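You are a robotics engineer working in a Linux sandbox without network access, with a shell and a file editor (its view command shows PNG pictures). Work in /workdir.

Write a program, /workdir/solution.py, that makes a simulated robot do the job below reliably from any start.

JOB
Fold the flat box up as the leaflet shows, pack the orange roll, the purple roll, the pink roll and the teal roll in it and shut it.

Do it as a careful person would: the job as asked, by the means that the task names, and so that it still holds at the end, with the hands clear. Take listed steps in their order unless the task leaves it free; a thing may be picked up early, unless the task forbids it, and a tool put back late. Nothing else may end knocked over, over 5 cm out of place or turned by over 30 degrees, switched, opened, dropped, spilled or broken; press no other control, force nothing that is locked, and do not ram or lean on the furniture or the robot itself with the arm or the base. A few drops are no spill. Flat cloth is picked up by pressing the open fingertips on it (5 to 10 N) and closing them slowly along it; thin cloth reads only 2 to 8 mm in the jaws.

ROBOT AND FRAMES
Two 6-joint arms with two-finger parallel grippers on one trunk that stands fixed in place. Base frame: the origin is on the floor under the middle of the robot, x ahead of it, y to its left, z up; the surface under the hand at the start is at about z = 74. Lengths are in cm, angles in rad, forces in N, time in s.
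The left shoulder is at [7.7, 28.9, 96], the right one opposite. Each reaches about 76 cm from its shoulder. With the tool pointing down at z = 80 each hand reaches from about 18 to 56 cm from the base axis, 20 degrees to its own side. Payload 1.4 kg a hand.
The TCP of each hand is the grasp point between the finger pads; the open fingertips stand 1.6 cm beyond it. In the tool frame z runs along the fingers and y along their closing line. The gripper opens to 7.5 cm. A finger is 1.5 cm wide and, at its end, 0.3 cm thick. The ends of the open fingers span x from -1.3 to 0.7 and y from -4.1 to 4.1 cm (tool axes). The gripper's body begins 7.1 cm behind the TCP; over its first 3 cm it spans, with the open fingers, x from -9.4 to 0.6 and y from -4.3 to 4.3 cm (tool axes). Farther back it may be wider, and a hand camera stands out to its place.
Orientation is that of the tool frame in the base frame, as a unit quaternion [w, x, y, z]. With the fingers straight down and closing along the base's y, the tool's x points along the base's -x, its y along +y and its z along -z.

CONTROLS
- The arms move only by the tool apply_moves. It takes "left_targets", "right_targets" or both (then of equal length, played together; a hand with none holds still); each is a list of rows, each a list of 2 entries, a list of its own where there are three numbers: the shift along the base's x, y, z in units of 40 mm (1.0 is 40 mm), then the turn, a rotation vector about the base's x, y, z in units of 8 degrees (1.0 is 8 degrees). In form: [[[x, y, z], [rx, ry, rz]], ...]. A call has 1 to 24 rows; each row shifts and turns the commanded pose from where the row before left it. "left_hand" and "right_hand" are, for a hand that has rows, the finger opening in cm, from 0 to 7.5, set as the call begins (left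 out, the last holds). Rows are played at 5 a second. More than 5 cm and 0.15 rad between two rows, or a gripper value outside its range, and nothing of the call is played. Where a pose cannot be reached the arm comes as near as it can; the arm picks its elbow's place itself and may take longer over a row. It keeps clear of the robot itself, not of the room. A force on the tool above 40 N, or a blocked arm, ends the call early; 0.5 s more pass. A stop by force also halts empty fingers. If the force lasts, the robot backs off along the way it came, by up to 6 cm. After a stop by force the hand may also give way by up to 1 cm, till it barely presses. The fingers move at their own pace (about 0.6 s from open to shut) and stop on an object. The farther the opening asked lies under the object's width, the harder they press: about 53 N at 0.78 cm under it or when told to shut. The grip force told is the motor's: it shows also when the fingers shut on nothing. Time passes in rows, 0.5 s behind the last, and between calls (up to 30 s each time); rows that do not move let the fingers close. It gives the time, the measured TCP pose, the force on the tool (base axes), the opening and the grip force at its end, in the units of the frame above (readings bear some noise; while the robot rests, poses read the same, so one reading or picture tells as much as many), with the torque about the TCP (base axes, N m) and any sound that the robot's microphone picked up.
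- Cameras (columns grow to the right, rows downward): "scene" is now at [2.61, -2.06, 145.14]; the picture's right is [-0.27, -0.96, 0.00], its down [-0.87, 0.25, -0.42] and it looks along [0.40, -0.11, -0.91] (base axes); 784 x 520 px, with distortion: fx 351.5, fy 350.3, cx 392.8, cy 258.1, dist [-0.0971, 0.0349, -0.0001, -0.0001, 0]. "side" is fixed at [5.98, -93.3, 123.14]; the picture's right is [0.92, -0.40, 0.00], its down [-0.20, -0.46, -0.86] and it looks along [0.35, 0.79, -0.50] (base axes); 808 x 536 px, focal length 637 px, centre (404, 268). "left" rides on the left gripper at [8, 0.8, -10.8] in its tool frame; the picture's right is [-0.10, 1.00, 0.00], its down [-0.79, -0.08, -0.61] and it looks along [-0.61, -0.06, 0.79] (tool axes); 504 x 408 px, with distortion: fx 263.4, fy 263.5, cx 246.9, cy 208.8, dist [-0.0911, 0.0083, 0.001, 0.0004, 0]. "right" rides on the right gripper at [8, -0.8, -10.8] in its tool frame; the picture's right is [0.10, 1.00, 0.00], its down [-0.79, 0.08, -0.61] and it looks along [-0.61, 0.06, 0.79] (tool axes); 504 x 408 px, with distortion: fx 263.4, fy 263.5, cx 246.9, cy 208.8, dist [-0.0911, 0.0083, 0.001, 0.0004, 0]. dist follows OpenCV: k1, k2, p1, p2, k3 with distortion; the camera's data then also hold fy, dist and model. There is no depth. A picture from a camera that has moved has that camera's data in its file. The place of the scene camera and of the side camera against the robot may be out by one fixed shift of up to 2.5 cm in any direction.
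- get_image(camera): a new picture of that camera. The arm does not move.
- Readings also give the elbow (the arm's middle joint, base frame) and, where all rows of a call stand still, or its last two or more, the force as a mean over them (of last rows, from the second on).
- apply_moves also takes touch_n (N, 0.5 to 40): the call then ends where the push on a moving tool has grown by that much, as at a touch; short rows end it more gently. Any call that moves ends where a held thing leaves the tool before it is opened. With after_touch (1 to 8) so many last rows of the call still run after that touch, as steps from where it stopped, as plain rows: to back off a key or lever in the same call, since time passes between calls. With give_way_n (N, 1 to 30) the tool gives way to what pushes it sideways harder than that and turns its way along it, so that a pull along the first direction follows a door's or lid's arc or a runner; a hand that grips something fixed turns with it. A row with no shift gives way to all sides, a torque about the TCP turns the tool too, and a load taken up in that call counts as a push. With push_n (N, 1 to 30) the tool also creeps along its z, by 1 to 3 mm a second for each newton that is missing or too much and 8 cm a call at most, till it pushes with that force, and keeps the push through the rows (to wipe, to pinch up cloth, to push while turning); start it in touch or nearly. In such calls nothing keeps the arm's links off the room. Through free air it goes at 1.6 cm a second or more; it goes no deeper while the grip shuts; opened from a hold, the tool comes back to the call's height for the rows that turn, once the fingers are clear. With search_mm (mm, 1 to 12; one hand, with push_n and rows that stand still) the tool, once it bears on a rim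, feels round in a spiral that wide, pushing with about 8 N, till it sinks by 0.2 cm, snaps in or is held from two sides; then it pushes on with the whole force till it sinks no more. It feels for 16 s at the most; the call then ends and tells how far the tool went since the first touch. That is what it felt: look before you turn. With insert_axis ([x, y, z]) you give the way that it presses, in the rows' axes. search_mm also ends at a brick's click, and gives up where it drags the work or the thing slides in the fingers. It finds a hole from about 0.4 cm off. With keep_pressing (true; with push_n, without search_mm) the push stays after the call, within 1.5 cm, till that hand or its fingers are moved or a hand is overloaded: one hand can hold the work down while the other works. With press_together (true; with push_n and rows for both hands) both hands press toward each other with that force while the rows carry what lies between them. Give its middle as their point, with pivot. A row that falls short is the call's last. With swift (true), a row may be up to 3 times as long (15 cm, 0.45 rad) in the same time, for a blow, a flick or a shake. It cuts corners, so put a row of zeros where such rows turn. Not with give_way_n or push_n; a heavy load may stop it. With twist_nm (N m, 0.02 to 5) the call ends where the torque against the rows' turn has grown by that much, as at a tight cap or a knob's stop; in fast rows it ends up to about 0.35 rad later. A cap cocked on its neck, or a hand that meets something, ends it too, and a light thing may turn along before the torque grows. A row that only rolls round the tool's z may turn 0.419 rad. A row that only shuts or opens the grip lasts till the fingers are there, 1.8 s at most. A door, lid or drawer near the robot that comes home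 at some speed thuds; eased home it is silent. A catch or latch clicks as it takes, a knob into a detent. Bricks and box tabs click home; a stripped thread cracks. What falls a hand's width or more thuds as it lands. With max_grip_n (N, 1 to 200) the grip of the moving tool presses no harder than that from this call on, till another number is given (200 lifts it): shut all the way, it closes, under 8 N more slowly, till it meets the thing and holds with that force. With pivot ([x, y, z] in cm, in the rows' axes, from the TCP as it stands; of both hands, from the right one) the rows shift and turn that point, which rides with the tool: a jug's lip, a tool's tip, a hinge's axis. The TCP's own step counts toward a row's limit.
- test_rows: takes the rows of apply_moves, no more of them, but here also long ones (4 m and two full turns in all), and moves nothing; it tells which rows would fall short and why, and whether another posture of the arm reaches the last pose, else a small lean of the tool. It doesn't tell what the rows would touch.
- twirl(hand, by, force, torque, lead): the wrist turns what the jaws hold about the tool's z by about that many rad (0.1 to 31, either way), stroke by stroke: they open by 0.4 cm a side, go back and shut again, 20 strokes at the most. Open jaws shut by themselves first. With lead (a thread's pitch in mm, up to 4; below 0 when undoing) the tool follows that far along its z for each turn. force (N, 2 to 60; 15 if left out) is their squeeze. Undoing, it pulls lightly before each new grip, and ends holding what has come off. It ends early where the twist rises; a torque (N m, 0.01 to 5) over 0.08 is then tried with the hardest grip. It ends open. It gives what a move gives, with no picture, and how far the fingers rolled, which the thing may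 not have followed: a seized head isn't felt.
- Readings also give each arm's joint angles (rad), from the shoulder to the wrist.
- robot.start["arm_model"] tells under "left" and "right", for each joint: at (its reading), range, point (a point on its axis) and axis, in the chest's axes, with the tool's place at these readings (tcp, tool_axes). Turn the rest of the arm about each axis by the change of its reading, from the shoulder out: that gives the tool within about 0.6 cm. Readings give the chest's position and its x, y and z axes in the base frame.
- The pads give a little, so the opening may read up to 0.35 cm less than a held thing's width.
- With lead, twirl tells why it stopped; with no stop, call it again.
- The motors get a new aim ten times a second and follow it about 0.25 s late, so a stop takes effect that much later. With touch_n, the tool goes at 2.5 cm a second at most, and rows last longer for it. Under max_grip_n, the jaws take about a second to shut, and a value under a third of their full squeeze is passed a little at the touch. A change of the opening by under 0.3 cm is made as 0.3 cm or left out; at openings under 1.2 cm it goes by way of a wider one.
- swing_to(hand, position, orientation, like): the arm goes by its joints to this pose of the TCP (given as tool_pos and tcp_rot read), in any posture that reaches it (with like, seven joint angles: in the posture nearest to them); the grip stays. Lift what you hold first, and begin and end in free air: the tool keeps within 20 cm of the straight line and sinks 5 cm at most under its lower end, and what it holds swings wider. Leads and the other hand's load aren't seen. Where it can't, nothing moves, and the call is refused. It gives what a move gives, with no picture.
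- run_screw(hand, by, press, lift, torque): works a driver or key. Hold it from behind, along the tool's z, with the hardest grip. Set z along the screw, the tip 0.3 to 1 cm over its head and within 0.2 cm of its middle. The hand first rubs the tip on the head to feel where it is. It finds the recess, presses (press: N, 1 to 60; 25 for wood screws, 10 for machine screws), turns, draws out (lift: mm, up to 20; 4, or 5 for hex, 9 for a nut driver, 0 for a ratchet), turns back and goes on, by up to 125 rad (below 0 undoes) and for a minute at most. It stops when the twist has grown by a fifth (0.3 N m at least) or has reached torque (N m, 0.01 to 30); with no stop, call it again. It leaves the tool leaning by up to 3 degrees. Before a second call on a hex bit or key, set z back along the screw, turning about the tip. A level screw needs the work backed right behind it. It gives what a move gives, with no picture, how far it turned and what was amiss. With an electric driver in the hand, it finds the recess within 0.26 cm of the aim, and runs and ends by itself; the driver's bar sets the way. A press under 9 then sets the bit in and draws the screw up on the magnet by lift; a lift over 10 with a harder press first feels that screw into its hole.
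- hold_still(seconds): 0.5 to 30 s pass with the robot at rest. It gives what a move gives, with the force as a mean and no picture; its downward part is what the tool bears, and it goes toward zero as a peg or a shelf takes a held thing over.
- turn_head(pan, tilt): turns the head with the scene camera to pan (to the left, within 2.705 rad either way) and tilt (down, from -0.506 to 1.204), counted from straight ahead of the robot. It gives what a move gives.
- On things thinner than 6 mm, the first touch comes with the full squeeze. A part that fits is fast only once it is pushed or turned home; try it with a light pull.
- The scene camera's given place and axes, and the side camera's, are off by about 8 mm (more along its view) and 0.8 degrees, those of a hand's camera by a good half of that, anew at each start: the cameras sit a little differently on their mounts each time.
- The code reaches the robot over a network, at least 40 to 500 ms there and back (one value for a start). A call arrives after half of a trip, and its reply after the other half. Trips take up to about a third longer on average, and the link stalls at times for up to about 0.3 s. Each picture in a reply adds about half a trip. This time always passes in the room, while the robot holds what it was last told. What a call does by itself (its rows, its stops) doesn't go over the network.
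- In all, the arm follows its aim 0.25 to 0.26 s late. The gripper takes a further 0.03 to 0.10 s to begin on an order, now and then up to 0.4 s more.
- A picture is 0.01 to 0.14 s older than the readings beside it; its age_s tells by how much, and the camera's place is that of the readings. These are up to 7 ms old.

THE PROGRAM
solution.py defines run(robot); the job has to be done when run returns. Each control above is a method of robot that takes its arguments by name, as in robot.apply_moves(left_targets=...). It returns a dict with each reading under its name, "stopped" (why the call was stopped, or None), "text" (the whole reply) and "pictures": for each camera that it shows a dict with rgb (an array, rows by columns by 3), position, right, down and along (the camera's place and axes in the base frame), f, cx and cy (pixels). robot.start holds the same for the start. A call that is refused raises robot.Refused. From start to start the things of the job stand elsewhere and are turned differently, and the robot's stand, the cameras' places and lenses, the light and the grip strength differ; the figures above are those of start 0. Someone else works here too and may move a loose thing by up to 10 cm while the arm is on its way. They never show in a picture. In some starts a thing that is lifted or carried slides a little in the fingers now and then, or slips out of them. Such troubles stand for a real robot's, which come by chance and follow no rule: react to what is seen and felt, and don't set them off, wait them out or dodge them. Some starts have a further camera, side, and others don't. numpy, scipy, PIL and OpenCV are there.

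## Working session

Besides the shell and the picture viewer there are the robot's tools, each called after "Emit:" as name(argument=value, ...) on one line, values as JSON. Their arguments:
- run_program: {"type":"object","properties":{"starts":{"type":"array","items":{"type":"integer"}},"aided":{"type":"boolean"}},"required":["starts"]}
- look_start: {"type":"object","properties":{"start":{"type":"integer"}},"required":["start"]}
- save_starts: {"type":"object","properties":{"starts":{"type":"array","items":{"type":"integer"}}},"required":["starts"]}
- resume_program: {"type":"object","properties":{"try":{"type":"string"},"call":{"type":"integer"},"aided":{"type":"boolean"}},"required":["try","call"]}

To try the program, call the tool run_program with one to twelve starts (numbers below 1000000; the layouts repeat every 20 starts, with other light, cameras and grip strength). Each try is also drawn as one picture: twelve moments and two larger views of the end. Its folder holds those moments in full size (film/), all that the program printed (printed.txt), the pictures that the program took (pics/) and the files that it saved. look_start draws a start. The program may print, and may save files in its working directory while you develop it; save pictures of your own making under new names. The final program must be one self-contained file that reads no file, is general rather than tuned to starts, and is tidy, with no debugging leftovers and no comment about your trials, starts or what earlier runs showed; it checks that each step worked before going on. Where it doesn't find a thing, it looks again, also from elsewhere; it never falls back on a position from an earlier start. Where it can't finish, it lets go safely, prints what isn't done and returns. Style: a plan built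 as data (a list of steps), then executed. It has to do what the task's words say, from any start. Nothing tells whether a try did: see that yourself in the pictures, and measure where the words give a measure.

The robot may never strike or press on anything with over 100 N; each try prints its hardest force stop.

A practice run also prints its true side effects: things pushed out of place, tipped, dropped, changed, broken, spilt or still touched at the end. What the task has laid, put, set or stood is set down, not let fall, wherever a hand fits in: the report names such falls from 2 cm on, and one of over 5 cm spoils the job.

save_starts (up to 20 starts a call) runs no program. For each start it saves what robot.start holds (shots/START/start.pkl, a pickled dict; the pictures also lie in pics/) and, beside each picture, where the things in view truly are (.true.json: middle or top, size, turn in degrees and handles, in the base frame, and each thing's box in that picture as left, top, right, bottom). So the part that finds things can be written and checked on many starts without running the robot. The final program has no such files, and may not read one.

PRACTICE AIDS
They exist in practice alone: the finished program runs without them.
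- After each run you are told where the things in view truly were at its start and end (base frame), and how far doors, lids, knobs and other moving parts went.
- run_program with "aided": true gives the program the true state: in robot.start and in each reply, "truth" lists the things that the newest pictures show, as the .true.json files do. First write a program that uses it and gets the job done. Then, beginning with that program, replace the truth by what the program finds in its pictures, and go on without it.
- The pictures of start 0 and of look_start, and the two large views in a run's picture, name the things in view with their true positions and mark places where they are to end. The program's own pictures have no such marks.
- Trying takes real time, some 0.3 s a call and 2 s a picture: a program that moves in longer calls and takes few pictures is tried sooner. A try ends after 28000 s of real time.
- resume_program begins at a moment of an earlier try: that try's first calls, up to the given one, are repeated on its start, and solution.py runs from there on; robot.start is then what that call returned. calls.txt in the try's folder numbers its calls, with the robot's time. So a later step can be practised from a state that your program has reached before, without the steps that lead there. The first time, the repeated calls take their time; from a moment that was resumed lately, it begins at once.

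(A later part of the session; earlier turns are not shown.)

```bash
cd /workdir && sed -n '/== 10/,$p' runs/106_start4/notes.txt | cut -c1-330 | head -70
```

```text
== 10 fold the front wall up call 477
thumb ['wall top', 'inner wall'] right -1.5 0 1 38.0 rest 0 inset 2.5 depth 0.0
FOLD iw 0>35 est 5 rest 5 -1 S13 | -2:0+-0 o6.6 g10 F3,21 c-2 | 2:4+3 o6.6 g9 F4,21 | 6:7+7 o6.6 g15 F4,21 | 10:10+10 o6.5 g13 F5,21 | 14:14+13 o6.5 g8 F6,20 | 18:18+15 o6.3 g9 F5,19 | 22:5+-1 o5.3 g0 F5,18 b-0.2
thumb ['wall top', 'inner wall'] right -1.5 0 1 38.0 rest 5 inset 2.5 depth 0.2
FOLD iw 5>35 est 5 rest 7 -0 S8 | -1:5+-1 o6.6 g8 F6,21 c-3 | 3:10+2 o6.6 g6 F3,22 | 7:14+6 o6.2 g6 F5,21 | 11:17+8 o5.9 g8 F5,20 b-0.2 | 16:20+10 o5.6 g8 F6,18 b-0.3 | 21:22+12 o5.2 g5 F6,19 b-0.5 | 28:7+-0 o4.4 g0 F8,16 b-1.0
thumb ['wall top', 'inner wall'] right -1.5 0 1 38.0 rest 5 inset 2.5 depth 0.2
FOLD iw 5>27 est 5 rest 7 -0 S10 | -1:9+1 o6.2 g13 F4,21 c-3 | 3:12+4 o6.2 g12 F4,22 | 7:16+6 o6.1 g8 F5,22 | 12:19+9 o5.6 g9 F4,21 b-0.2 | 17:22+11 o4.8 g4 F4,22 b-0.6 | 25:26+13 o4.5 g1 F8,19 b-0.7
thumb ['wall top', 'inner wall'] right -1.5 0 1 38.0 rest 5 inset 2.5 depth 0.2
FOLD iw 5>5 est 5 rest 10 2 S6 | -1:9+1 o4.5 g12 F4,21 c-2 | 3:12+3 o4.5 g11 F5,20
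thumb ['wall top', 'inner wall'] right -1.5 0 1 38.0 rest 5 inset 2.5 depth 0.2
FOLD iw 5>22 est 5 rest 8 0 S18 | -1:10+2 o6.4 g14 F6,20 c-3 | 3:14+5 o6.3 g11 F4,21 | 7:18+8 o6.3 g13 F4,22 | 11:22+10 o5.7 g6 F5,20 | 17:23+11 o4.6 g6 F6,18 b-0.5
thumb ['wall top', 'inner wall'] right -1.5 0 1 38.0 rest 5 inset 2.5 depth 0.2
FOLD iw 5>40 est 8 rest 10 0 S8 | -1:8+0 o6.2 g11 F5,22 c-3 | 3:12+3 o6.2 g9 F3,22 | 7:16+6 o6.2 g6 F3,21 | 12:20+9 o5.6 g9 F5,20 | 17:21+10 o5.0 g4 F6,18 b-0.5 | 24:26+13 o4.7 g8 F7,18 b-0.6 | 31:29+13 o4.3 g5 F7,17 b-0.9
thumb ['wall top', 'inner wall'] right -1.5 0 1 38.0 rest 8 inset 2.5 depth 0.4
FOLD iw 8>45 est 11 rest 16 2 S10 | -1:10+1 o6.3 g12 F5,20 c-3 | 3:15+4 o6.3 g8 F4,22 | 7:19+6 o6.1 g9 F5,22 | 12:23+9 o6.0 g10 F4,21 | 16:27+12 o5.6 g8 F4,20 | 21:30+13 o5.0 g7 F5,18 b-0.5 | 28:35+15 o4.6 g8 F7,18 b-0.7 | 35:40+16 o4.3 g8 F7,22 b-0.8
thumb ['wall top', 'inner wall'] right -1.5 0 1 38.0 rest 11 inset 2.5 depth 0.7
FOLD iw 11>34 est 11 rest 18 2 S6 | -1:16+2 o6.3 g6 F5,22 c-3 | 3:21+4 o6.2 g3 F3,22 | 7:25+7 o5.9 g5 F4,21 | 12:29+9 o5.3 g6 F4,21 b-0.3 | 18:33+11 o4.6 g4 F5,18 b-0.6 | 25:38+13 o4.3 g5 F7,19 b-0.8 | 33:46+15 o4.2 g0 F6,24 b-0.9
thumb ['wall top', 'inner wall'] right -1.5 0 1 38.0 rest 11 inset 2.5 depth 0.7
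FOLD iw 11>20 est 11 rest 19 2 S18 | -1:18+2 o6.2 g17 F5,23 c-2 | 3:24+5 o6.1 g11 F3,22 | 7:28+7 o5.5 g8 F4,22 | 12:33+9 o4.5 g6 F5,20 b-0.4 | 20:40+11 o4.4 g0 F7,19 b-0.4
thumb ['wall top', 'inner wall'] right -1.5 0 1 38.0 rest 11 inset 2.5 depth 0.7
FOLD iw 11>28 est 11 rest 21 4 S8 | -1:19+3 o6.2 g10 F6,21 c-3 | 3:24+5 o6.2 g6 F3,22 | 7:30+7 o5.8 g5 F4,22 | 12:33+9 o4.9 g10 F4,20 b-0.4 | 19:39+12 o4.5 g6 F5,20 b-0.7 | 26:46+14 o4.4 g0 F7,18 b-0.7
FAILED the inner wall does not come off the table
700 failed wt21/6 iw4/6 B36,-29,-4 d0.5,-1.8,0.9
thumb ['wall top', 'inner wall'] right -1.5 0 1 38.0 rest 11 inset 2.5 depth 0.7
FOLD iw 11>28 est 11 rest 23 4 S8 | -1:21+4 o6.2 g6 F4,22 c-3 | 3:27+6 o5.9 g8 F3,23 | 7:32+8 o5.3 g7 F3,21 b-0.2 | 13:37+10 o4.7 g5 F3,19 b-0.4 | 20:43+13 o4.3 g5 F5,20 b-0.5 | 27:51+14 o4.2 g0 F6,20 b-0.5
thumb ['wall top', 'inner wall'] right -1.5 0 1 38.0 rest 11 inset 2.5 depth 0.7
FOLD iw 11>16 est 11 rest 23 4 S10 | -1:23+4 o6.0 g6 F5,21 c-3 | 3:29+6 o5.7 g8 F2,21 | 8:35+8 o4.9 g5 F3,18 b-0.3 | 14:42+10 o4.3 g0 F4,20 b-0.4
thumb ['wall top', 'inner wall'] right -1.5 0 1 38.0 rest 11 inset 2.5 depth 0.7
FOLD iw 11>21 est 11 rest 27 4 S6 | -1:23+4 o6.1 g10 F4,23 c-3 | 3:30+6 o5.8 g10 F2,22 | 8:36+8 o5.3 g4 F3,23 b-0.2 | 13:48+13 o4.6 g4 F3,22 b-0.2 | 20:59+15 o4.2 g0 F4,22 b-0.2
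thumb ['wall top', 'inner wall'] right -1.5 0 1 38.0 rest 11 inset 2.5 depth 0.7
FOLD iw 11>11 est 11 rest 28 4 S18 | -1:45+10 o4.4 g6 F3,20 c-2 | 3:51+10 o4.3 g1 F1,22
thumb ['wall top', 'inner wall'] right -1.5 0 1 38.0 rest 11 inset 2.5 depth 0.7
FOLD iw 11>11 est 11 rest 28 4 S8 | -1:45+9 o4.8 g6 F3,21 c-1 | 3:54+11 o4.3 g2 F1,22
thumb ['wall top', 'inner wall'] right -1.5 0 1 38.0 rest 11 inset 2.5 depth 0.7
FAILED the box is not seen where it should be
807 failed wt28/6 B35,-33,-4 d0.3,-1.4,0.3
thumb ['wall top', 'inner wall'] right -1.5 0 1 38.0 rest 11 inset 2.5 depth 0.7
FOLD iw 11>11 est 11 rest 29 4 S8 | -1:52+11 o4.5 g5 F2,21 c-1 | 3:57+12 o4.4 g1 F3,22
thumb ['wall top', 'inner wall'] right -1.5 0 1 38.0 rest 11 inset 2.5 depth 0.7
FOLD iw 11>11 est 11 rest 29 4 S10 | -1:44+9 o4.5 g5 F2,20 c-2 | 3:49+9 o4.4 g1 F2,22
thumb ['wall top', 'inner wall'] right -1.5 0 1 38.0 rest 11 inset 2.5 depth 0.7
FOLD iw 11>11 est 11 rest 29 4 S6 | -1:41+8 o4.9 g4 F2,21 c-2 | 3:50+10 o4.5 g1 F2,21
thumb ['wall top', 'inner wall'] right -1.5 0 1 38.0 rest 11 inset 2.5 depth 0.7
FOLD iw 11>11 est 11 rest 29 4 S18 | -1:47+10 o4.4 g6 F1,20 c-2 | 3:52+10 o4.3 g1 F2,22
thumb ['wall top', 'inner wall'] right -1.5 0 1 38.0 rest 11 inset 2.5 depth 0.7
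FOLD iw 11>11 est 11 rest 29 4 S8 | -1:47+10 o4.4 g6 F1,20 c-1 | 3:53+10 o4.3 g2 F2,22
thumb ['wall top', 'inner wall'] right -1.5 0 1 38.0 rest 11 inset 2.5 depth 0.7
FOLD iw 11>11 est 11 rest 29 4 S10 | -1:48+10 o4.4 g4 F3,22 c-2 | 3:52+10 o4.3 g2 F2,22
thumb ['wall top', 'inner wall'] right -1.5 0 1 38.0 rest 11 inset 2.5 depth 0.7
FOLD iw 11>11 est 11 rest 28 4 S6 | -1:37+7 o5.4 g4 F3,20 c-2 | 3:52+11 o4.4 g2 F1,21
thumb ['wall top', 'inner wall'] right -1.5 0 1 38.0 rest 11 inset 2.5 depth 0.7
FOLD iw 11>11 est 11 rest 29 4 S18 | -1:48+10 o4.3 g4 F2,20 c-2 | 3:52+10 o4.3 g1 F2,22
thumb ['wall top', 'inner wall'] right -1.5 0 1 38.0 rest 11 inset 2.5 depth 0.7
FOLD iw 11>11 est 11 rest 29 4 S8 | -1:47+10 o4.4 g5 F2,21 c-2 | 3:52+10 o4.3 g2 F2,22
thumb ['wall top', 'inner wall'] right -1.5 0 1 38.0 rest 11 inset 2.5 depth 0.7
FOLD iw 11>11 est 11 rest 29 4 S10 | -1:48+10 o4.5 g3 F3,20 c-2 | 3:52+10 o4.4 g2 F2,21
FAILED the inner wall does not come off the table
988 failed B34,-40,-6 d0.1,-1.1,0.9
thumb ['wall top', 'inner wall'] right -1.5 0 1 38.0 rest 11 inset 2.5 depth 0.7
FOLD iw 11>11 est 11 rest 30 4 S8 | -1:44+9 o5.3 g4 F2,21 c-2 | 3:58+12 o4.4 g2 F1,21
thumb ['wall top', 'inner wall'] right -1.5 0 1 38.0 rest 11 inset 2.5 depth 0.7
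FOLD iw 11>11 est 11 rest 30 4 S10 | -1:48+10 o4.5 g7 F1,20 c-1 | 3:53+10 o4.4 g1 F1,21
thumb ['wall top', 'inner wall'] right -1.5 0 1 38.0 rest 11 inset 2.5 depth 0.7
FOLD iw 11>11 est 11 rest 30 4 S6 | -1:34+5 o5.5 g3 F2,20 c-2 | 3:52+11 o4.3 g2 F1,21
thumb ['wall top', 'inner wall'] right -1.5 0 1 38.0 rest 11 inset 2.5 depth 0.7
FOLD iw 11>11 est 11 rest 30 4 S18 | -1:47+10 o4.5 g6 F2,20 c-2 | 3:52+10 o4.4 g1 F3,21
thumb ['wall top', 'inner wall'] right -1.5 0 1 38.0 rest 11 inset 2.5 depth 0.7
FOLD iw 11>11 est 11 rest 30 4 S8 | -1:47+9 o4.5 g3 F1,19 c-1 | 3:51+9 o4.5 g2 F2,20
thumb ['wall top', 'inner wall'] right -1.5 0 1 38.0 rest 11 inset 2.5 depth 0.7
FOLD iw 11>11 est 11 rest 30 4 S10 | -1:47+10 o4.4 g6 F2,18 c-2 | 3:52+10 o4.4 g1 F2,22
```

```bash
cd /workdir && grep -h -E "FOLD iw" runs/10[3-5]_start*/notes.txt | cut -c1-360; echo; sed -n '/== 10/,$p' runs/106_start9/notes.txt | grep -v thumb | cut -c1-330 | head -12; echo; sed -n '/== 10/,$p' runs/106_start14/notes.txt | cut -c1-330 | head -60
```

```text
FOLD iw 0>30 est 2 rest 5 -1 S13 | -2:0+-0 o6.3 g8 F4,18 c-2 | 3:5+5 o6.2 g14 F2,20 | 9:10+9 o6.2 g11 F4,19 | 16:14+14 o6.0 g8 F5,18 | 22:5+-1 o4.0 g0 F5,15 b-0.4
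FOLD iw 2>31 est 3 rest 9 -0 S13 | -1:6+-0 o6.1 g13 F4,20 c-3 | 5:12+5 o6.0 g10 F3,20 | 11:17+9 o5.9 g9 F4,20 | 18:22+13 o5.5 g8 F5,20 | 25:26+11 o4.3 g6 F6,16 b-0.4
FOLD iw 3>40 est 8 rest 11 -1 S6 | -1:10+-0 o5.7 g10 F4,18 c-3 | 5:16+4 o5.6 g7 F3,20 | 12:22+8 o5.3 g8 F5,22 | 20:27+11 o4.9 g5 F5,20 b-0.2 | 29:34+14 o4.6 g6 F6,19 b-0.2
FOLD iw 8>47 est 13 rest 18 -1 S6 | -1:11+-1 o6.2 g9 F4,20 c-3 | 5:18+3 o6.2 g6 F4,20 | 11:24+7 o5.8 g6 F3,20 | 18:30+10 o5.4 g5 F4,19 b-0.2 | 25:35+13 o5.1 g5 F6,18 b-0.3 | 33:44+13 o4.7 g7 F5,23 b-0.4
FOLD iw 0>40 est 8 rest 9 -1 S13 | -2:0+-0 o6.4 g14 F5,20 c-2 | 3:6+5 o6.4 g12 F4,20 | 9:10+9 o6.3 g8 F5,20 | 15:15+14 o6.2 g9 F7,18 | 21:23+15 o6.0 g10 F7,19 | 27:9+-1 o4.1 g0 F6,16 b-0.6
FOLD iw 8>47 est 13 rest 16 -1 S6 | -1:9+-1 o6.4 g6 F7,20 c-3 | 5:15+4 o5.9 g10 F3,18 | 11:22+7 o5.6 g4 F5,21 | 18:27+12 o5.3 g9 F7,19 | 26:32+13 o4.9 g6 F8,16 b-0.7 | 35:39+12 o4.5 g6 F7,15 b-1.4
FOLD iw 0>40 est 8 rest 7 -0 S13 | -2:0+-0 o6.5 g11 F4,20 c-1 | 3:5+4 o6.5 g8 F5,22 | 9:9+9 o6.4 g13 F4,20 | 15:13+13 o6.3 g9 F6,22 | 21:20+15 o6.2 g8 F6,20 | 27:7+-0 o3.8 g0 F5,17
FOLD iw 8>47 est 13 rest 12 1 S6 | -1:7+-0 o6.5 g8 F6,20 c-3 | 5:12+4 o6.5 g5 F5,21 | 10:17+8 o6.1 g6 F4,20 | 17:22+11 o5.8 g7 F6,20 b-0.2 | 24:27+14 o5.3 g5 F6,18 b-0.4 | 31:33+15 o5.0 g6 F8,19 b-0.7
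FOLD iw 0>30 est 2 rest 4 -1 S13 | -2:0+-0 o6.5 g10 F4,20 c-1 | 3:5+4 o6.2 g9 F3,18 | 10:10+9 o6.0 g11 F5,19 | 16:14+14 o5.8 g9 F6,19 | 22:4+-1 o4.8 g0 F6,17 b-0.3
FOLD iw 2>39 est 8 rest 12 2 S13 | -1:4+-1 o6.4 g10 F5,21 c-2 | 5:12+5 o6.3 g15 F4,22 | 11:16+9 o6.3 g9 F4,20 | 17:21+13 o5.8 g8 F4,19 | 24:28+14 o5.3 g8 F5,20 b-0.3 | 32:29+11 o4.1 g5 F7,15 b-1.4
FOLD iw 8>46 est 12 rest 20 2 S6 | -1:12+2 o6.3 g6 F6,20 c-3 | 5:20+6 o6.0 g8 F4,20 | 11:26+10 o5.6 g6 F5,20 | 18:32+13 o5.2 g6 F5,19 b-0.2 | 27:39+15 o4.8 g6 F7,18 b-0.4 | 36:46+14 o4.3 g4 F7,17 b-0.9
FOLD iw 0>52 est 16 rest 15 -0 S13 | -2:0+-0 o6.6 g10 F3,22 c-0 | 3:5+5 o6.5 g8 F5,21 | 9:10+9 o6.5 g11 F4,21 | 15:15+14 o6.3 g11 F5,19 | 21:23+15 o6.1 g10 F5,20 | 27:32+15 o5.9 g8 F5,20 | 33:38+12 o5.2 g6 F7,17 b-0.5
FOLD iw 0>39 est 8 rest 9 -1 S13 | -2:0+-0 o6.5 g9 F5,20 c-3 | 3:5+5 o6.5 g14 F4,19 | 9:10+9 o6.4 g11 F5,20 | 15:14+14 o6.3 g11 F5,19 | 21:22+15 o6.0 g9 F5,18 | 27:9+-1 o4.6 g0 F5,16 b-0.2
FOLD iw 8>48 est 13 rest 16 -1 S6 | -1:9+-1 o6.4 g5 F6,20 c-3 | 5:16+4 o6.0 g9 F4,19 | 11:22+7 o5.9 g5 F5,20 | 17:27+11 o5.6 g7 F5,20 b-0.2 | 25:33+13 o5.2 g7 F5,20 b-0.3 | 33:41+13 o4.8 g8 F6,18 b-0.5

== 10 fold the front wall up call 519
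FOLD iw 0>41 est 9 rest 9 -1 S13 | -2:0+0 o6.4 g12 F3,20 c-2 | 2:4+3 o6.4 g10 F4,21 | 6:7+6 o6.4 g9 F4,20 | 10:11+10 o6.3 g14 F5,20 | 14:14+13 o6.2 g11 F5,21 | 18:19+15 o6.1 g9 F6,19 | 23:24+14 o5.9 g8 F5,18 | 27:11+-1 o5.0 g0 F7,18 b-0.3
FOLD iw 9>46 est 12 rest 17 -1 S8 | -1:9+-1 o6.5 g8 F5,20 c-3 | 3:14+2 o6.4 g6 F5,22 | 7:18+5 o6.2 g8 F4,20 | 11:22+7 o6.1 g5 F5,20 | 16:26+10 o5.8 g7 F5,19 | 20:30+13 o5.5 g8 F5,19 b-0.2 | 26:35+13 o5.1 g8 F6,17 b-0.3 | 32:41+12 o4.8 g7 F8,16 b-0.6
FOLD iw 12>44 est 12 rest 23 1 S10 | -1:17+-1 o6.5 g8 F5,20 c-3 | 3:22+2 o6.2 g11 F4,21 | 7:26+4 o6.2 g7 F5,21 | 11:31+7 o6.0 g11 F4,20 | 15:35+8 o6.0 g6 F4,20 | 20:39+10 o5.4 g8 F4,20 b-0.2 | 26:45+12 o5.2 g8 F6,20 b-0.2 | 31:51+12 o4.7 g7 F5,17 b-0.4
FOLD iw 12>12 est 12 rest 23 1 S6 | -1:26+1 o4.5 g12 F4,21 c-2 | 3:30+3 o4.5 g10 F4,20
FOLD iw 12>28 est 12 rest 25 1 S18 | -1:24+1 o6.1 g15 F5,21 c-3 | 3:31+3 o5.7 g10 F3,19 | 8:36+5 o5.1 g10 F4,21 | 13:41+7 o4.5 g8 F5,20 | 20:48+9 o4.4 g1 F6,20 | 26:54+10 o4.3 g0 F8,19
FOLD iw 12>34 est 12 rest 31 1 S8 | -1:25+1 o6.1 g8 F5,20 c-3 | 3:32+3 o5.8 g10 F3,22 | 8:38+5 o5.5 g9 F3,22 | 13:44+7 o5.0 g6 F3,21 b-0.2 | 18:50+9 o4.7 g7 F5,22 b-0.3 | 25:57+12 o4.4 g6 F4,21 b-0.3 | 32:66+12 o4.2 g0 F6,20 b-0.3
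FAILED the box is not seen where it should be
659 failed wt31/6 iw1/6 B36,-19,-6 d-0.2,-0.4,1.5
FOLD iw 12>12 est 12 rest 31 1 S8 | -1:31+1 o6.2 g5 F4,19 c-3 | 3:50+6 o5.1 g3 F0,20
FOLD iw 12>12 est 12 rest 32 1 S10 | -1:31+1 o6.2 g7 F3,21 c-2 | 3:48+6 o5.3 g2 F2,22 | 8:64+9 o4.3 g0 F4,21
FAILED the box is not seen where it should be

== 10 fold the front wall up call 395
room ['plan_thumb'] 0.84 1.01 None
thumb ['wall top', 'inner wall'] right -1.5 0 1 38.0 rest 0 inset 2.5 depth 0.0
FOLD iw 0>47 est 13 rest 13 -0 S13 | -2:0+0 o6.3 g11 F5,22 c-4 | 2:4+3 o6.3 g10 F5,20 | 6:7+6 o6.2 g8 F5,21 | 10:11+10 o6.2 g13 F5,20 | 14:14+13 o6.1 g10 F5,21 | 19:19+14 o6.0 g10 F5,19 | 23:25+15 o5.8 g10 F6,19 | 28:31+15 o5.6 g8 F6,17 | 32:32+11 o4.7 g6 F6,14 b-0.9
room ['plan_raise', 'plan_roll'] 0 0.89 [ 37.5 -20.  -20. ]
slide [ 35.9 -19.5 -16.3] [ 37.5  -20.   -16.34] {'right': array([0., 0., 0.])}
raise left 3 -30 1 20 1.0
brace right [0.  0.  0.3] [ 0.1  0.7 -0.7]
469 done 182s fw23/23 wt51/47 iw1/6 B37,-20,-16 d0.9,0.4,0.1
== 11 roll the inner wall in and lock its tabs call 469
roll left -1.5 -20 1
HEARD 496 click, click
502 rolled fs88/89 ns88/89 ffe90/89 fw89/89 wt80/89 iw99/89 B37,-20,-16 d0.3,0.9,0.8
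521 pressed wt91/89 iw88/89 B37,-20,-16 d0.3,0.4,0.6
521 done 130s B37,-20,-16 d0.3,0.4,0.6
== 12 fold the far wing in call 521
thumb ['far wing'] right -1.5 0 -1 33.0 rest 0 inset 3.8 depth 0.0
FOLD fwg 0>14 est 1 rest 5 S25 | -3:0 o5.9 g26 F3,28 c-3 | 1:6 o5.9 g24 F4,28 | 4:13 o5.8 g23 F4,27 | 7:20 o4.8 g14 F3,25
thumb ['far wing'] right -1.5 0 -1 33.0 rest 1 inset 0.9 depth 0.0
FOLD fwg 1>30 est 10 rest 12 S20 | -4:6 o3.6 g17 F3,24 c-2 | 2:12 o3.6 g16 F4,24 | 7:19 o3.6 g16 F4,24 | 12:25 o3.5 g16 F5,22 | 18:31 o3.3 g10 F7,17 | 24:33 o2.8 g16 F6,16 b-0.4
thumb ['far wing'] right 0 -10 -1 38.0 rest 10 inset 3.8 depth 0.4
FOLD fwg 10>10 est 10 rest 13 S8 | -1:17 o4.8 g13 F2,20 c-2 | 2:21 o4.4 g13 F5,21
thumb ['far wing'] right 0 10 1 38.0 rest 10 inset 3.8 depth 0.4
FOLD fwg 10>42 est 17 rest 28 S10 | -1:14 o6.5 g12 F5,22 c-3 | 2:21 o6.4 g9 F4,22 | 5:28 o6.3 g5 F4,22 | 8:35 o6.0 g9 F5,22 | 12:43 o5.8 g12 F5,22 | 15:51 o5.5 g9 F5,22 | 19:60 o5.2 g8 F4,22
curl ['far wing'] right 0 -20 -1 -25.0 50.0 1.0
626 pass fwg73/76 B37,-19,-19 d1.3,1.2,0.1
627 seen fwg73/68 B37,-19,-19 d0.5,0.8,0.0
thumb ['far wing'] right 0 20 1 38.0 rest 68 inset 4.6 depth 1.9
651 pass fwg84/92 B37,-19,-18 d0.6,1.4,1.1
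652 seen fwg84/80 B37,-19,-18 d0.6,1.0,0.8
thumb ['far wing'] right 0 20 1 38.0 rest 80 inset 4.6 depth 1.9
677 pass fwg92/94 B37,-18,-18 d0.4,1.5,0.7
678 seen fwg92/88 B37,-18,-18 d0.5,1.1,1.0
678 done 319s B37,-18,-18 d0.5,1.1,1.0
== 13 fold the near wing in call 678
room ['plan_thumb', 'plan_curl', 'plan_thumb'] 0 1 [ 39. -12.   0.]
slide [ 36.3 -19.5 -19. ] [ 39. -12.   0.] {'right': array([ -0., -30.,   0.]), 'left': array([0., 4., 0.])}
thumb ['near wing'] right 0 0 1 38.0 rest 0 inset 3.8 depth 0.0
FOLD nwg 0>28 est 9 rest 10 S25 | -3:0 o6.4 g25 F2,28 c-3 | 1:7 o6.4 g24 F4,29 | 4:14 o6.4 g22 F5,28 | 7:21 o6.3 g24 F5,29 | 10:28 o6.1 g18 F6,29 | 13:28 o4.6 g6 F5,23
thumb ['near wing'] right 0 0 1 38.0 rest 9 inset 3.8 depth 0.3
FOLD nwg 9>43 est 18 rest 24 S8 | -1:10 o6.6 g11 F6,24 c-3 | 2:19 o6.6 g8 F4,25 | 5:25 o6.5 g4 F6,27 | 8:32 o6.4 g6 F6,27 | 11:39 o6.3 g7 F6,26 | 14:46 o6.1 g8 F4,26 | 17:53 o5.9 g6 F4,26
curl ['near wing'] right -1.5 10 1 -15.0 50.0 1.0
773 pass nwg73/76 B39,-12,-2 d-0.3,-0.1,0.4
774 seen nwg73/69 B39,-12,-2 d0.3,0.4,0.8
thumb ['near wing'] right 0 0 1 38.0 rest 69 inset 4.6 depth 1.9
799 pass nwg90/92 B39,-12,-3 d0.5,0.6,-0.1
800 seen nwg90/86 B39,-12,-3 d0.5,0.5,0.3
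thumb ['near wing'] right 0 0 1 38.0 rest 86 inset 4.6 depth 1.9
824 pass nwg101/94 B35,-12,-2 d-2.7,0.4,1.2
825 seen B35,-12,-2 d0.4,0.4,0.5
825 done 277s B35,-12,-2 d0.4,0.4,0.5
== 14 fold the flap in and the back wall up call 825
thumb ['flap'] right 0 0 -1 38.0 rest 0 inset 3.8 depth 0.0
FOLD flap 0>34 est 13 rest 18 S25 | -3:2 o6.2 g26 F5,28 c-3 | 1:7 o6.2 g25 F4,27 | 4:14 o6.1 g23 F4,27 | 7:22 o5.4 g14 F5,25 | 12:28 o4.6 g11 F4,20 b-0.2 | 17:38 o4.5 g4 F7,17 b-0.2 | 21:45 o4.4 g0 F6,23 b-0.2
back right -1.5 20 -1 63 0.8
brace left [-3.   1.   0.3] [ 0.2 -0.6 -0.7]
STOP 857 stopped in row 1 (left hand): the arm was blocked (hand on something outside); the commanded pose is now the m
FAILED stopped in row 1 (left hand): the arm was blocked (hand on something outside); the commanded pose is now the measured one
857 failed flap18/13 B35,-13,-2 d0.7,0.4,0.6
Traceback (most recent call last):
```

```bash
cd /workdir && sed -n '/== 10/,$p' runs/106_start11/notes.txt | cut -c1-330 | head -70; cat src/g_front.py
```

```text
== 10 fold the front wall up call 549
thumb ['wall top', 'inner wall'] right -1.5 0 1 38.0 rest 0 inset 2.5 depth 0.0
FOLD iw 0>33 est 4 rest 4 -1 S13 | -2:0+0 o6.4 g13 F3,20 c-3 | 2:4+3 o6.3 g12 F4,20 | 6:7+6 o6.3 g10 F4,20 | 10:11+10 o6.3 g14 F4,20 | 14:14+13 o5.9 g9 F5,19 | 19:19+14 o5.5 g8 F6,18 | 25:4+-1 o4.4 g0 F7,17 b-0.6
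thumb ['wall top', 'inner wall'] right -1.5 0 1 38.0 rest 4 inset 2.5 depth 0.1
FOLD iw 4>31 est 4 rest 4 -0 S8 | -1:4+-1 o6.2 g8 F4,19 c-4 | 3:7+2 o6.2 g7 F4,21 | 7:10+4 o6.2 g5 F4,20 | 12:13+7 o5.7 g8 F4,19 | 17:18+11 o5.6 g5 F4,21 | 22:4+-0 o4.3 g0 F5,18 b-0.3
thumb ['wall top', 'inner wall'] right -1.5 0 1 38.0 rest 4 inset 2.5 depth 0.1
FOLD iw 4>47 est 13 rest 10 -1 S10 | -1:6+0 o6.2 g13 F5,19 c-4 | 3:9+3 o6.2 g12 F2,20 | 7:13+7 o6.1 g9 F4,20 | 12:16+9 o6.1 g6 F4,19 | 16:18+11 o5.5 g4 F5,19 b-0.2 | 22:22+14 o5.0 g8 F6,17 b-0.2 | 29:27+12 o4.6 g4 F8,17 b-0.6 | 37:33+14 o4.3 g4 F6,23 b-0.7
room ['plan_raise', 'plan_roll'] 0 0.73 [ 34.5 -24.  -25. ]
slide [ 36.4 -26.   -3.9] [ 34.5 -24.  -25. ] {'right': array([  4., -30.,   0.]), 'left': array([ 0., 11.,  0.])}
slide [ 35.6 -25.1 -17.9] [ 34.5 -24.  -25. ] {'right': array([  4., -30.,   0.]), 'left': array([-0., 11.,  0.])}
slide [ 35.2 -24.6 -21.4] [ 34.5  -24.   -21.42] {'right': array([0., 0., 0.])}
FAILED the box is not seen where it should be
671 failed wt10/6 iw-1/6 B37,-24,-19 d1.4,1.0,2.4
room ['plan_raise', 'plan_roll'] 0 0.71 [ 30. -24. -30.]
slide [ 34.9 -24.2 -21.1] [ 30. -24. -30.] {'right': array([  4., -19.,   0.]), 'left': array([ 0., 11.,  0.])}
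raise left 1.5 -30 1 20 1.0
brace right [-0.  -4.   0.3] [-0.2  0.4 -0.9]
739 done 458s fw32/23 wt35/47 iw8/6 B33,-23,-27 d1.8,0.8,1.0
== 11 roll the inner wall in and lock its tabs call 739
roll left 0 -30 1
FAILED the inner wall does not go down
771 failed fs84/88 ns84/92 ffe120/84 nfe122/91 fw92/50 wt66/50 iw25/40 B33,-24,-26 d1.2,1.2,2.3
roll left 0 -30 1
brace right [-0.  -4.   0.3] [ 0.3  0.5 -0.8]
STOP 802 stopped in row 2 (right hand): the force on the tool passed its limit at 40 N (the readings are from after the
STOP 808 stopped in row 2 (left hand): the held thing left the tool; the commanded pose is now the measured one
STOP 814 stopped in row 2 (left hand): the held thing left the tool; the commanded pose is now the measured one
FAILED the box is not seen where it should be
844 failed fs81/89 ns81/89 ffe85/89 nfe85/89 fw69/89 wt12/89 iw100/89 bw10/0 B33,-22,-27 d1.6,1.8,1.2
876 pressed fs77/89 ffe82/89 fw17/89 wt18/89 iw82/89 bw1/0 B34,-22,-27 d0.8,-2.4,2.2
FAILED the fingers found nothing to stand on
895 failed nfe88/89 fw0/89 wt33/89 iw132/89 B34,-22,-27 d1.4,-1.3,1.9
930 pressed ns77/89 fw14/89 wt18/89 iw82/89 B36,-20,-30 d0.8,-2.9,1.5
FAILED the fingers found nothing to stand on
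949 failed fw0/89 wt35/89 iw136/89 B36,-19,-30 d1.5,-2.1,1.7
FAILED the fingers found nothing to stand on
977 failed B37,-19,-29 d1.6,-2.2,4.2
977 done 538s B37,-19,-29 d1.6,-2.2,4.2


# ---------------------------------------------------------------- rolling the front wall over the ears

FRONT = ["front wall", "wall top", "inner wall"]
WALL_TOP = 4.22

# The outer finger holds the front wall while the inner one comes over it. Each row: the wall's angle, how far up it
# the outer fingertip is, the hand's roll, its opening, and the outward force and the torque that it exerts.
UNDER = vec(17, 3.1, -45, WIDE, 0, 0)
LIFTING = np.array([(47, 3.0, -49, WIDE, -4, 20), (66, 3.0, -54, WIDE, -5, 20), (85, 2.9, -58, WIDE, -5.5, 20),
                    (88, 2.7, -66, 6.6, -4, 14), (89, 2.7, -66, 5.8, -4, 14), (90, 2.7, -66, 5.0, -4, 14), (90, 2.7, -64, 4.3, -4, 14)])
ROLLING = np.array([(90, 2.7, -52, 3.7, -3, 12), (89, 2.7, -38, 3.5, -2, 12), (88, 2.7, -26, 3.4, -1, 12),
                    (88, 2.7, -16, 3.2, 0, 10), (88, 2.2, -5, 3.0, 0, 8)])
CLOSING = np.array([(89, 2.1, 0, opening, -1, 8) for opening in (2.9, 2.5, 2.1, 1.7, 1.35)])
SHEARING = np.array([(90, 2.1, roll, 1 + roll / 30, -1, 8 + 5 * roll) for roll in (0, 4, 8, 12)])


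CLOSED, LIFTED = vec(6, 47, 12), vec(52, 48, 0)     # the three creases as the edge is taken, and with the wall raised


def base_hold(robot, arm, poses, press, ys):
    """Where the other hand can press the base down, out of the way of these poses; None if nowhere."""
    holds = (brace_pose(robot, robot.other(arm), [(x, y) for x in (0, -3, 3)], joints_of(arm, poses), press) for y in ys)
    return next((hold for hold in holds if hold is not None), None)


def front_cuts(robot):
    return [cut for cut in sections(robot, FRONT) if cut.arm.name == "left"]


def curled(roll):
    return vec(9, roll + 71, 10)


def plan_raise(robot):
    rolls = np.arange(10, 31, 5)

    def pose(cut, angles, back=0):
        return cut.pinch(angles, angles.sum() - 90, pinch_depth(cut, -25), back)[0]

    def rate(cut):
        poses = [cut.pinch(cut.rests, -25, pinch_depth(cut, -25), back)[0] for back in (6, 0)] + [pose(cut, LIFTED)]
        rooms = np.minimum.accumulate(cut.room(poses + [pose(cut, curled(roll)) for roll in rolls], 4, 0, NAMES))[3:]
        cut.most = rolls[rooms > 0].max(initial=0)
        return cut.most and (cut.most + 15 - abs(cut.lean) / 3 - abs(cut.along)) / 32

    rating, cut = best_of(front_cuts(robot), rate)
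    poses = [pose(cut, CLOSED, 7), pose(cut, curled(cut.most)), pose(cut, LIFTED), pose(cut, LIFTED, 5)]
    hold = base_hold(robot, cut.arm, poses, 20, (0, -2, -4, -6)) if rating > 0 else None
    return rating * (hold is not None), (cut, hold)


def raise_front(robot):
    """Pinch the inner wall's lifted edge, crease the wall top by it, and then the front wall."""
    cut, hold = planned(robot, plan_raise)
    arm, deep, over = cut.arm, pinch_depth(cut, -25), curled(cut.most)
    note("raise", arm.name, cut.along, cut.lean, cut.flip, cut.most, round(deep, 1))
    brace(robot, robot.other(arm), hold, 20, .15 * robot.box.R[:, 1])
    take_edge(robot, cut, -25, deep, CLOSED, 0)

    def bend(angles, force, twist):
        goal = cut.pinch(angles, angles.sum() - 90, deep)[0]
        if arm.margin(arm.joints(*goal)) > 0:
            robot.move(arm, goal, step=.5, swing=5, load=cut.load(goal, cut.corners(angles)[1], force, twist), wait=2)

    for angles in np.linspace(CLOSED, over, 6):
        bend(angles, (-5, -1.5), 20)
    eased = vec(12, 60, 3)
    bend(eased, (0, 3), 5)
    for angles in np.linspace(eased, LIFTED, 4)[1:]:
        bend(angles, 4.8 * heading(angles[0] + 90), 0)
    rests = np.maximum(cut.rests, springs_back_to(np.maximum(over, LIFTED)))
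    bend(rests, (0, 0), 0)
    robot.move(arm, grip=4, wait=3)
    robot.move(arm, cut.pinch(rests, rests.sum() - 90, deep, 5)[0], step=1.2)
    robot.box = robot.box.folded(dict(zip(FRONT, rests)))


def on_front(cut, angle, height, roll, opening, *_, back=0):
    """The hand with its outer finger against the front wall."""
    tip = height * heading(angle) + HALF * heading(angle - 90)
    corner = (WIDTH["front wall"] + .2) * heading(angle) + HALF * heading(angle - 90)
    tip = tip + heading(roll) * max(0, (corner - tip) @ heading(roll))
    return cut.pose(tip, roll, opening / 2, back)


def plan_roll(robot):
    def poses(cut):
        return [on_front(cut, *UNDER, back=6)] + [on_front(cut, *stage) for stage in (UNDER, *LIFTING, *ROLLING, *SHEARING[::3])]

    def rate(cut):
        room = cut.room(poses(cut), 5, 8, NAMES).min()
        return (room > 0) * (min(room, 1) + 2 - abs(cut.lean) / 20 - abs(cut.along) / 5) / 1.8

    rating, cut = best_of(front_cuts(robot), rate)
    hold = base_hold(robot, cut.arm, poses(cut)[::3] + poses(cut)[-1:], 20, (0, -2, -4, -6)) if rating > 0 else None
    return rating * (hold is not None), (cut, hold)


def roll_front(robot):
    """Raise the front wall with one finger, turn the inner wall down with the other and squeeze the tabs home."""
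    cut, hold = planned(robot, plan_roll)
    arm = cut.arm
    note("roll", arm.name, cut.along, cut.lean, cut.flip)
    brace(robot, robot.other(arm), hold, 20, .15 * robot.box.R[:, 1])
    robot.travel(arm, on_front(cut, *UNDER, back=6), WIDE)
    robot.look(arm.name)
    cut.aim()
    robot.move(arm, on_front(cut, *UNDER), step=1, wait=1)
    robot.settle(arm, .25)
    robot.box = robot.box.folded({"front wall": 50, "wall top": 50, "inner wall": 40})
    inward = 0

    def go(stage, push=0, **options):
        """Go to a stage with a downward push; how far outward and upward of it the hand stays."""
        trace(stage, round(inward, 1), round(push, 1))
        goal = on_front(cut, *stage)
        load = cut.load(goal, (0, 0), (stage[4] - 1.5 * inward, -push), stage[5] + 5 * inward)
        try:
            robot.move(arm, goal, step=.5, swing=4, load=load, **{"grip": stage[3], "squeeze": 200, "wait": 1, **options})
        except Stopped:
            pass
        error = arm.now[0] - goal[0] + TIP * (arm.now[1] - goal[1])[:, 2]
        return error @ cut.out, error[2]

    for stage in LIFTING:
        for _ in range(3):
            out = go(stage)[0]
            if stage[0] < 80 or out < .35:
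                break
            inward = min(inward + min(out, 1), 2)
        if out > 1.5 and stage[0] > 80:
            raise Failed("the front wall does not rise")
    push = 0
    for stage in ROLLING:
        for _ in range(9 if stage[1] < 2.5 else 2):
            up = go(stage, push)[1]
            if up < .3:
                break
            push = min(push + min(3 * up, 2.5), 22)
    if up > .6:
        raise Failed("the inner wall does not go down")
    push, inward = push / 2 * (up > -1), 0
    for stage in CLOSING:
        for _ in range(3):
            up = go(stage, push)[1]
            push = np.clip(push + np.clip(2 * up, -2, 2), -2, 15)
            if up < .4:
                break
    for stage in SHEARING:
        go(stage, 4, grip=0, squeeze=22, wait=2 if stage[2] else 5)
    robot.move(arm, grip=3, load=arm.load * [1, 1, 1, 0, 0, 0], wait=3)
    robot.move(arm, wait=2)
    robot.rise(arm, 6)
    let_go(robot)
    robot.box = robot.box.folded(dict.fromkeys(FRONT + ["far side", "near side", "far front ear", "near front ear"], 89))
    return arm


def on_wall_top(box, R):
    return placed(box.at((0, 8.2, WALL_TOP + .1)), R)


def plan_press(robot):
    def rate(option):
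        arm, lean, R = option
        room = merit(robot, arm, [lifted(on_wall_top(robot.box, R), by) for by in (0, 5)], other=False, press=15)
        return min(room, 1) * (1.5 - abs(lean) / 40 - .3 * (arm.name == "left"))

    return best_of([(arm, lean, tool(robot.box.R[:, 0], 0, lean, flip))
                    for arm in robot.arms.values() for lean in (0, -15, 15) for flip in (1, -1)], rate)


def press_home(robot):
    """Press on the wall top with both fingertips until the inner wall's tabs are home in their slots."""
    arm, _, R = planned(robot, plan_press)
    robot.make_way(arm, [lifted(on_wall_top(robot.box, R), by) for by in (0, 5)])
    robot.travel(arm, lifted(on_wall_top(robot.box, R), 5), WIDE)
    robot.look(arm.name)
    pose = on_wall_top(robot.box, R)
    robot.move(arm, lifted(pose, 1), wait=1)
    robot.settle(arm, .2)
    pose = lifted(pose, robot.land(arm, pose))
    for force in (5, 10, 15, 20, 24, 28):
        robot.move(arm, pose, load=wrench(-UP * force, TIP * R[:, 2]), wait=1)
    robot.move(arm, wait=4)
    robot.rise(arm)
    return arm
```

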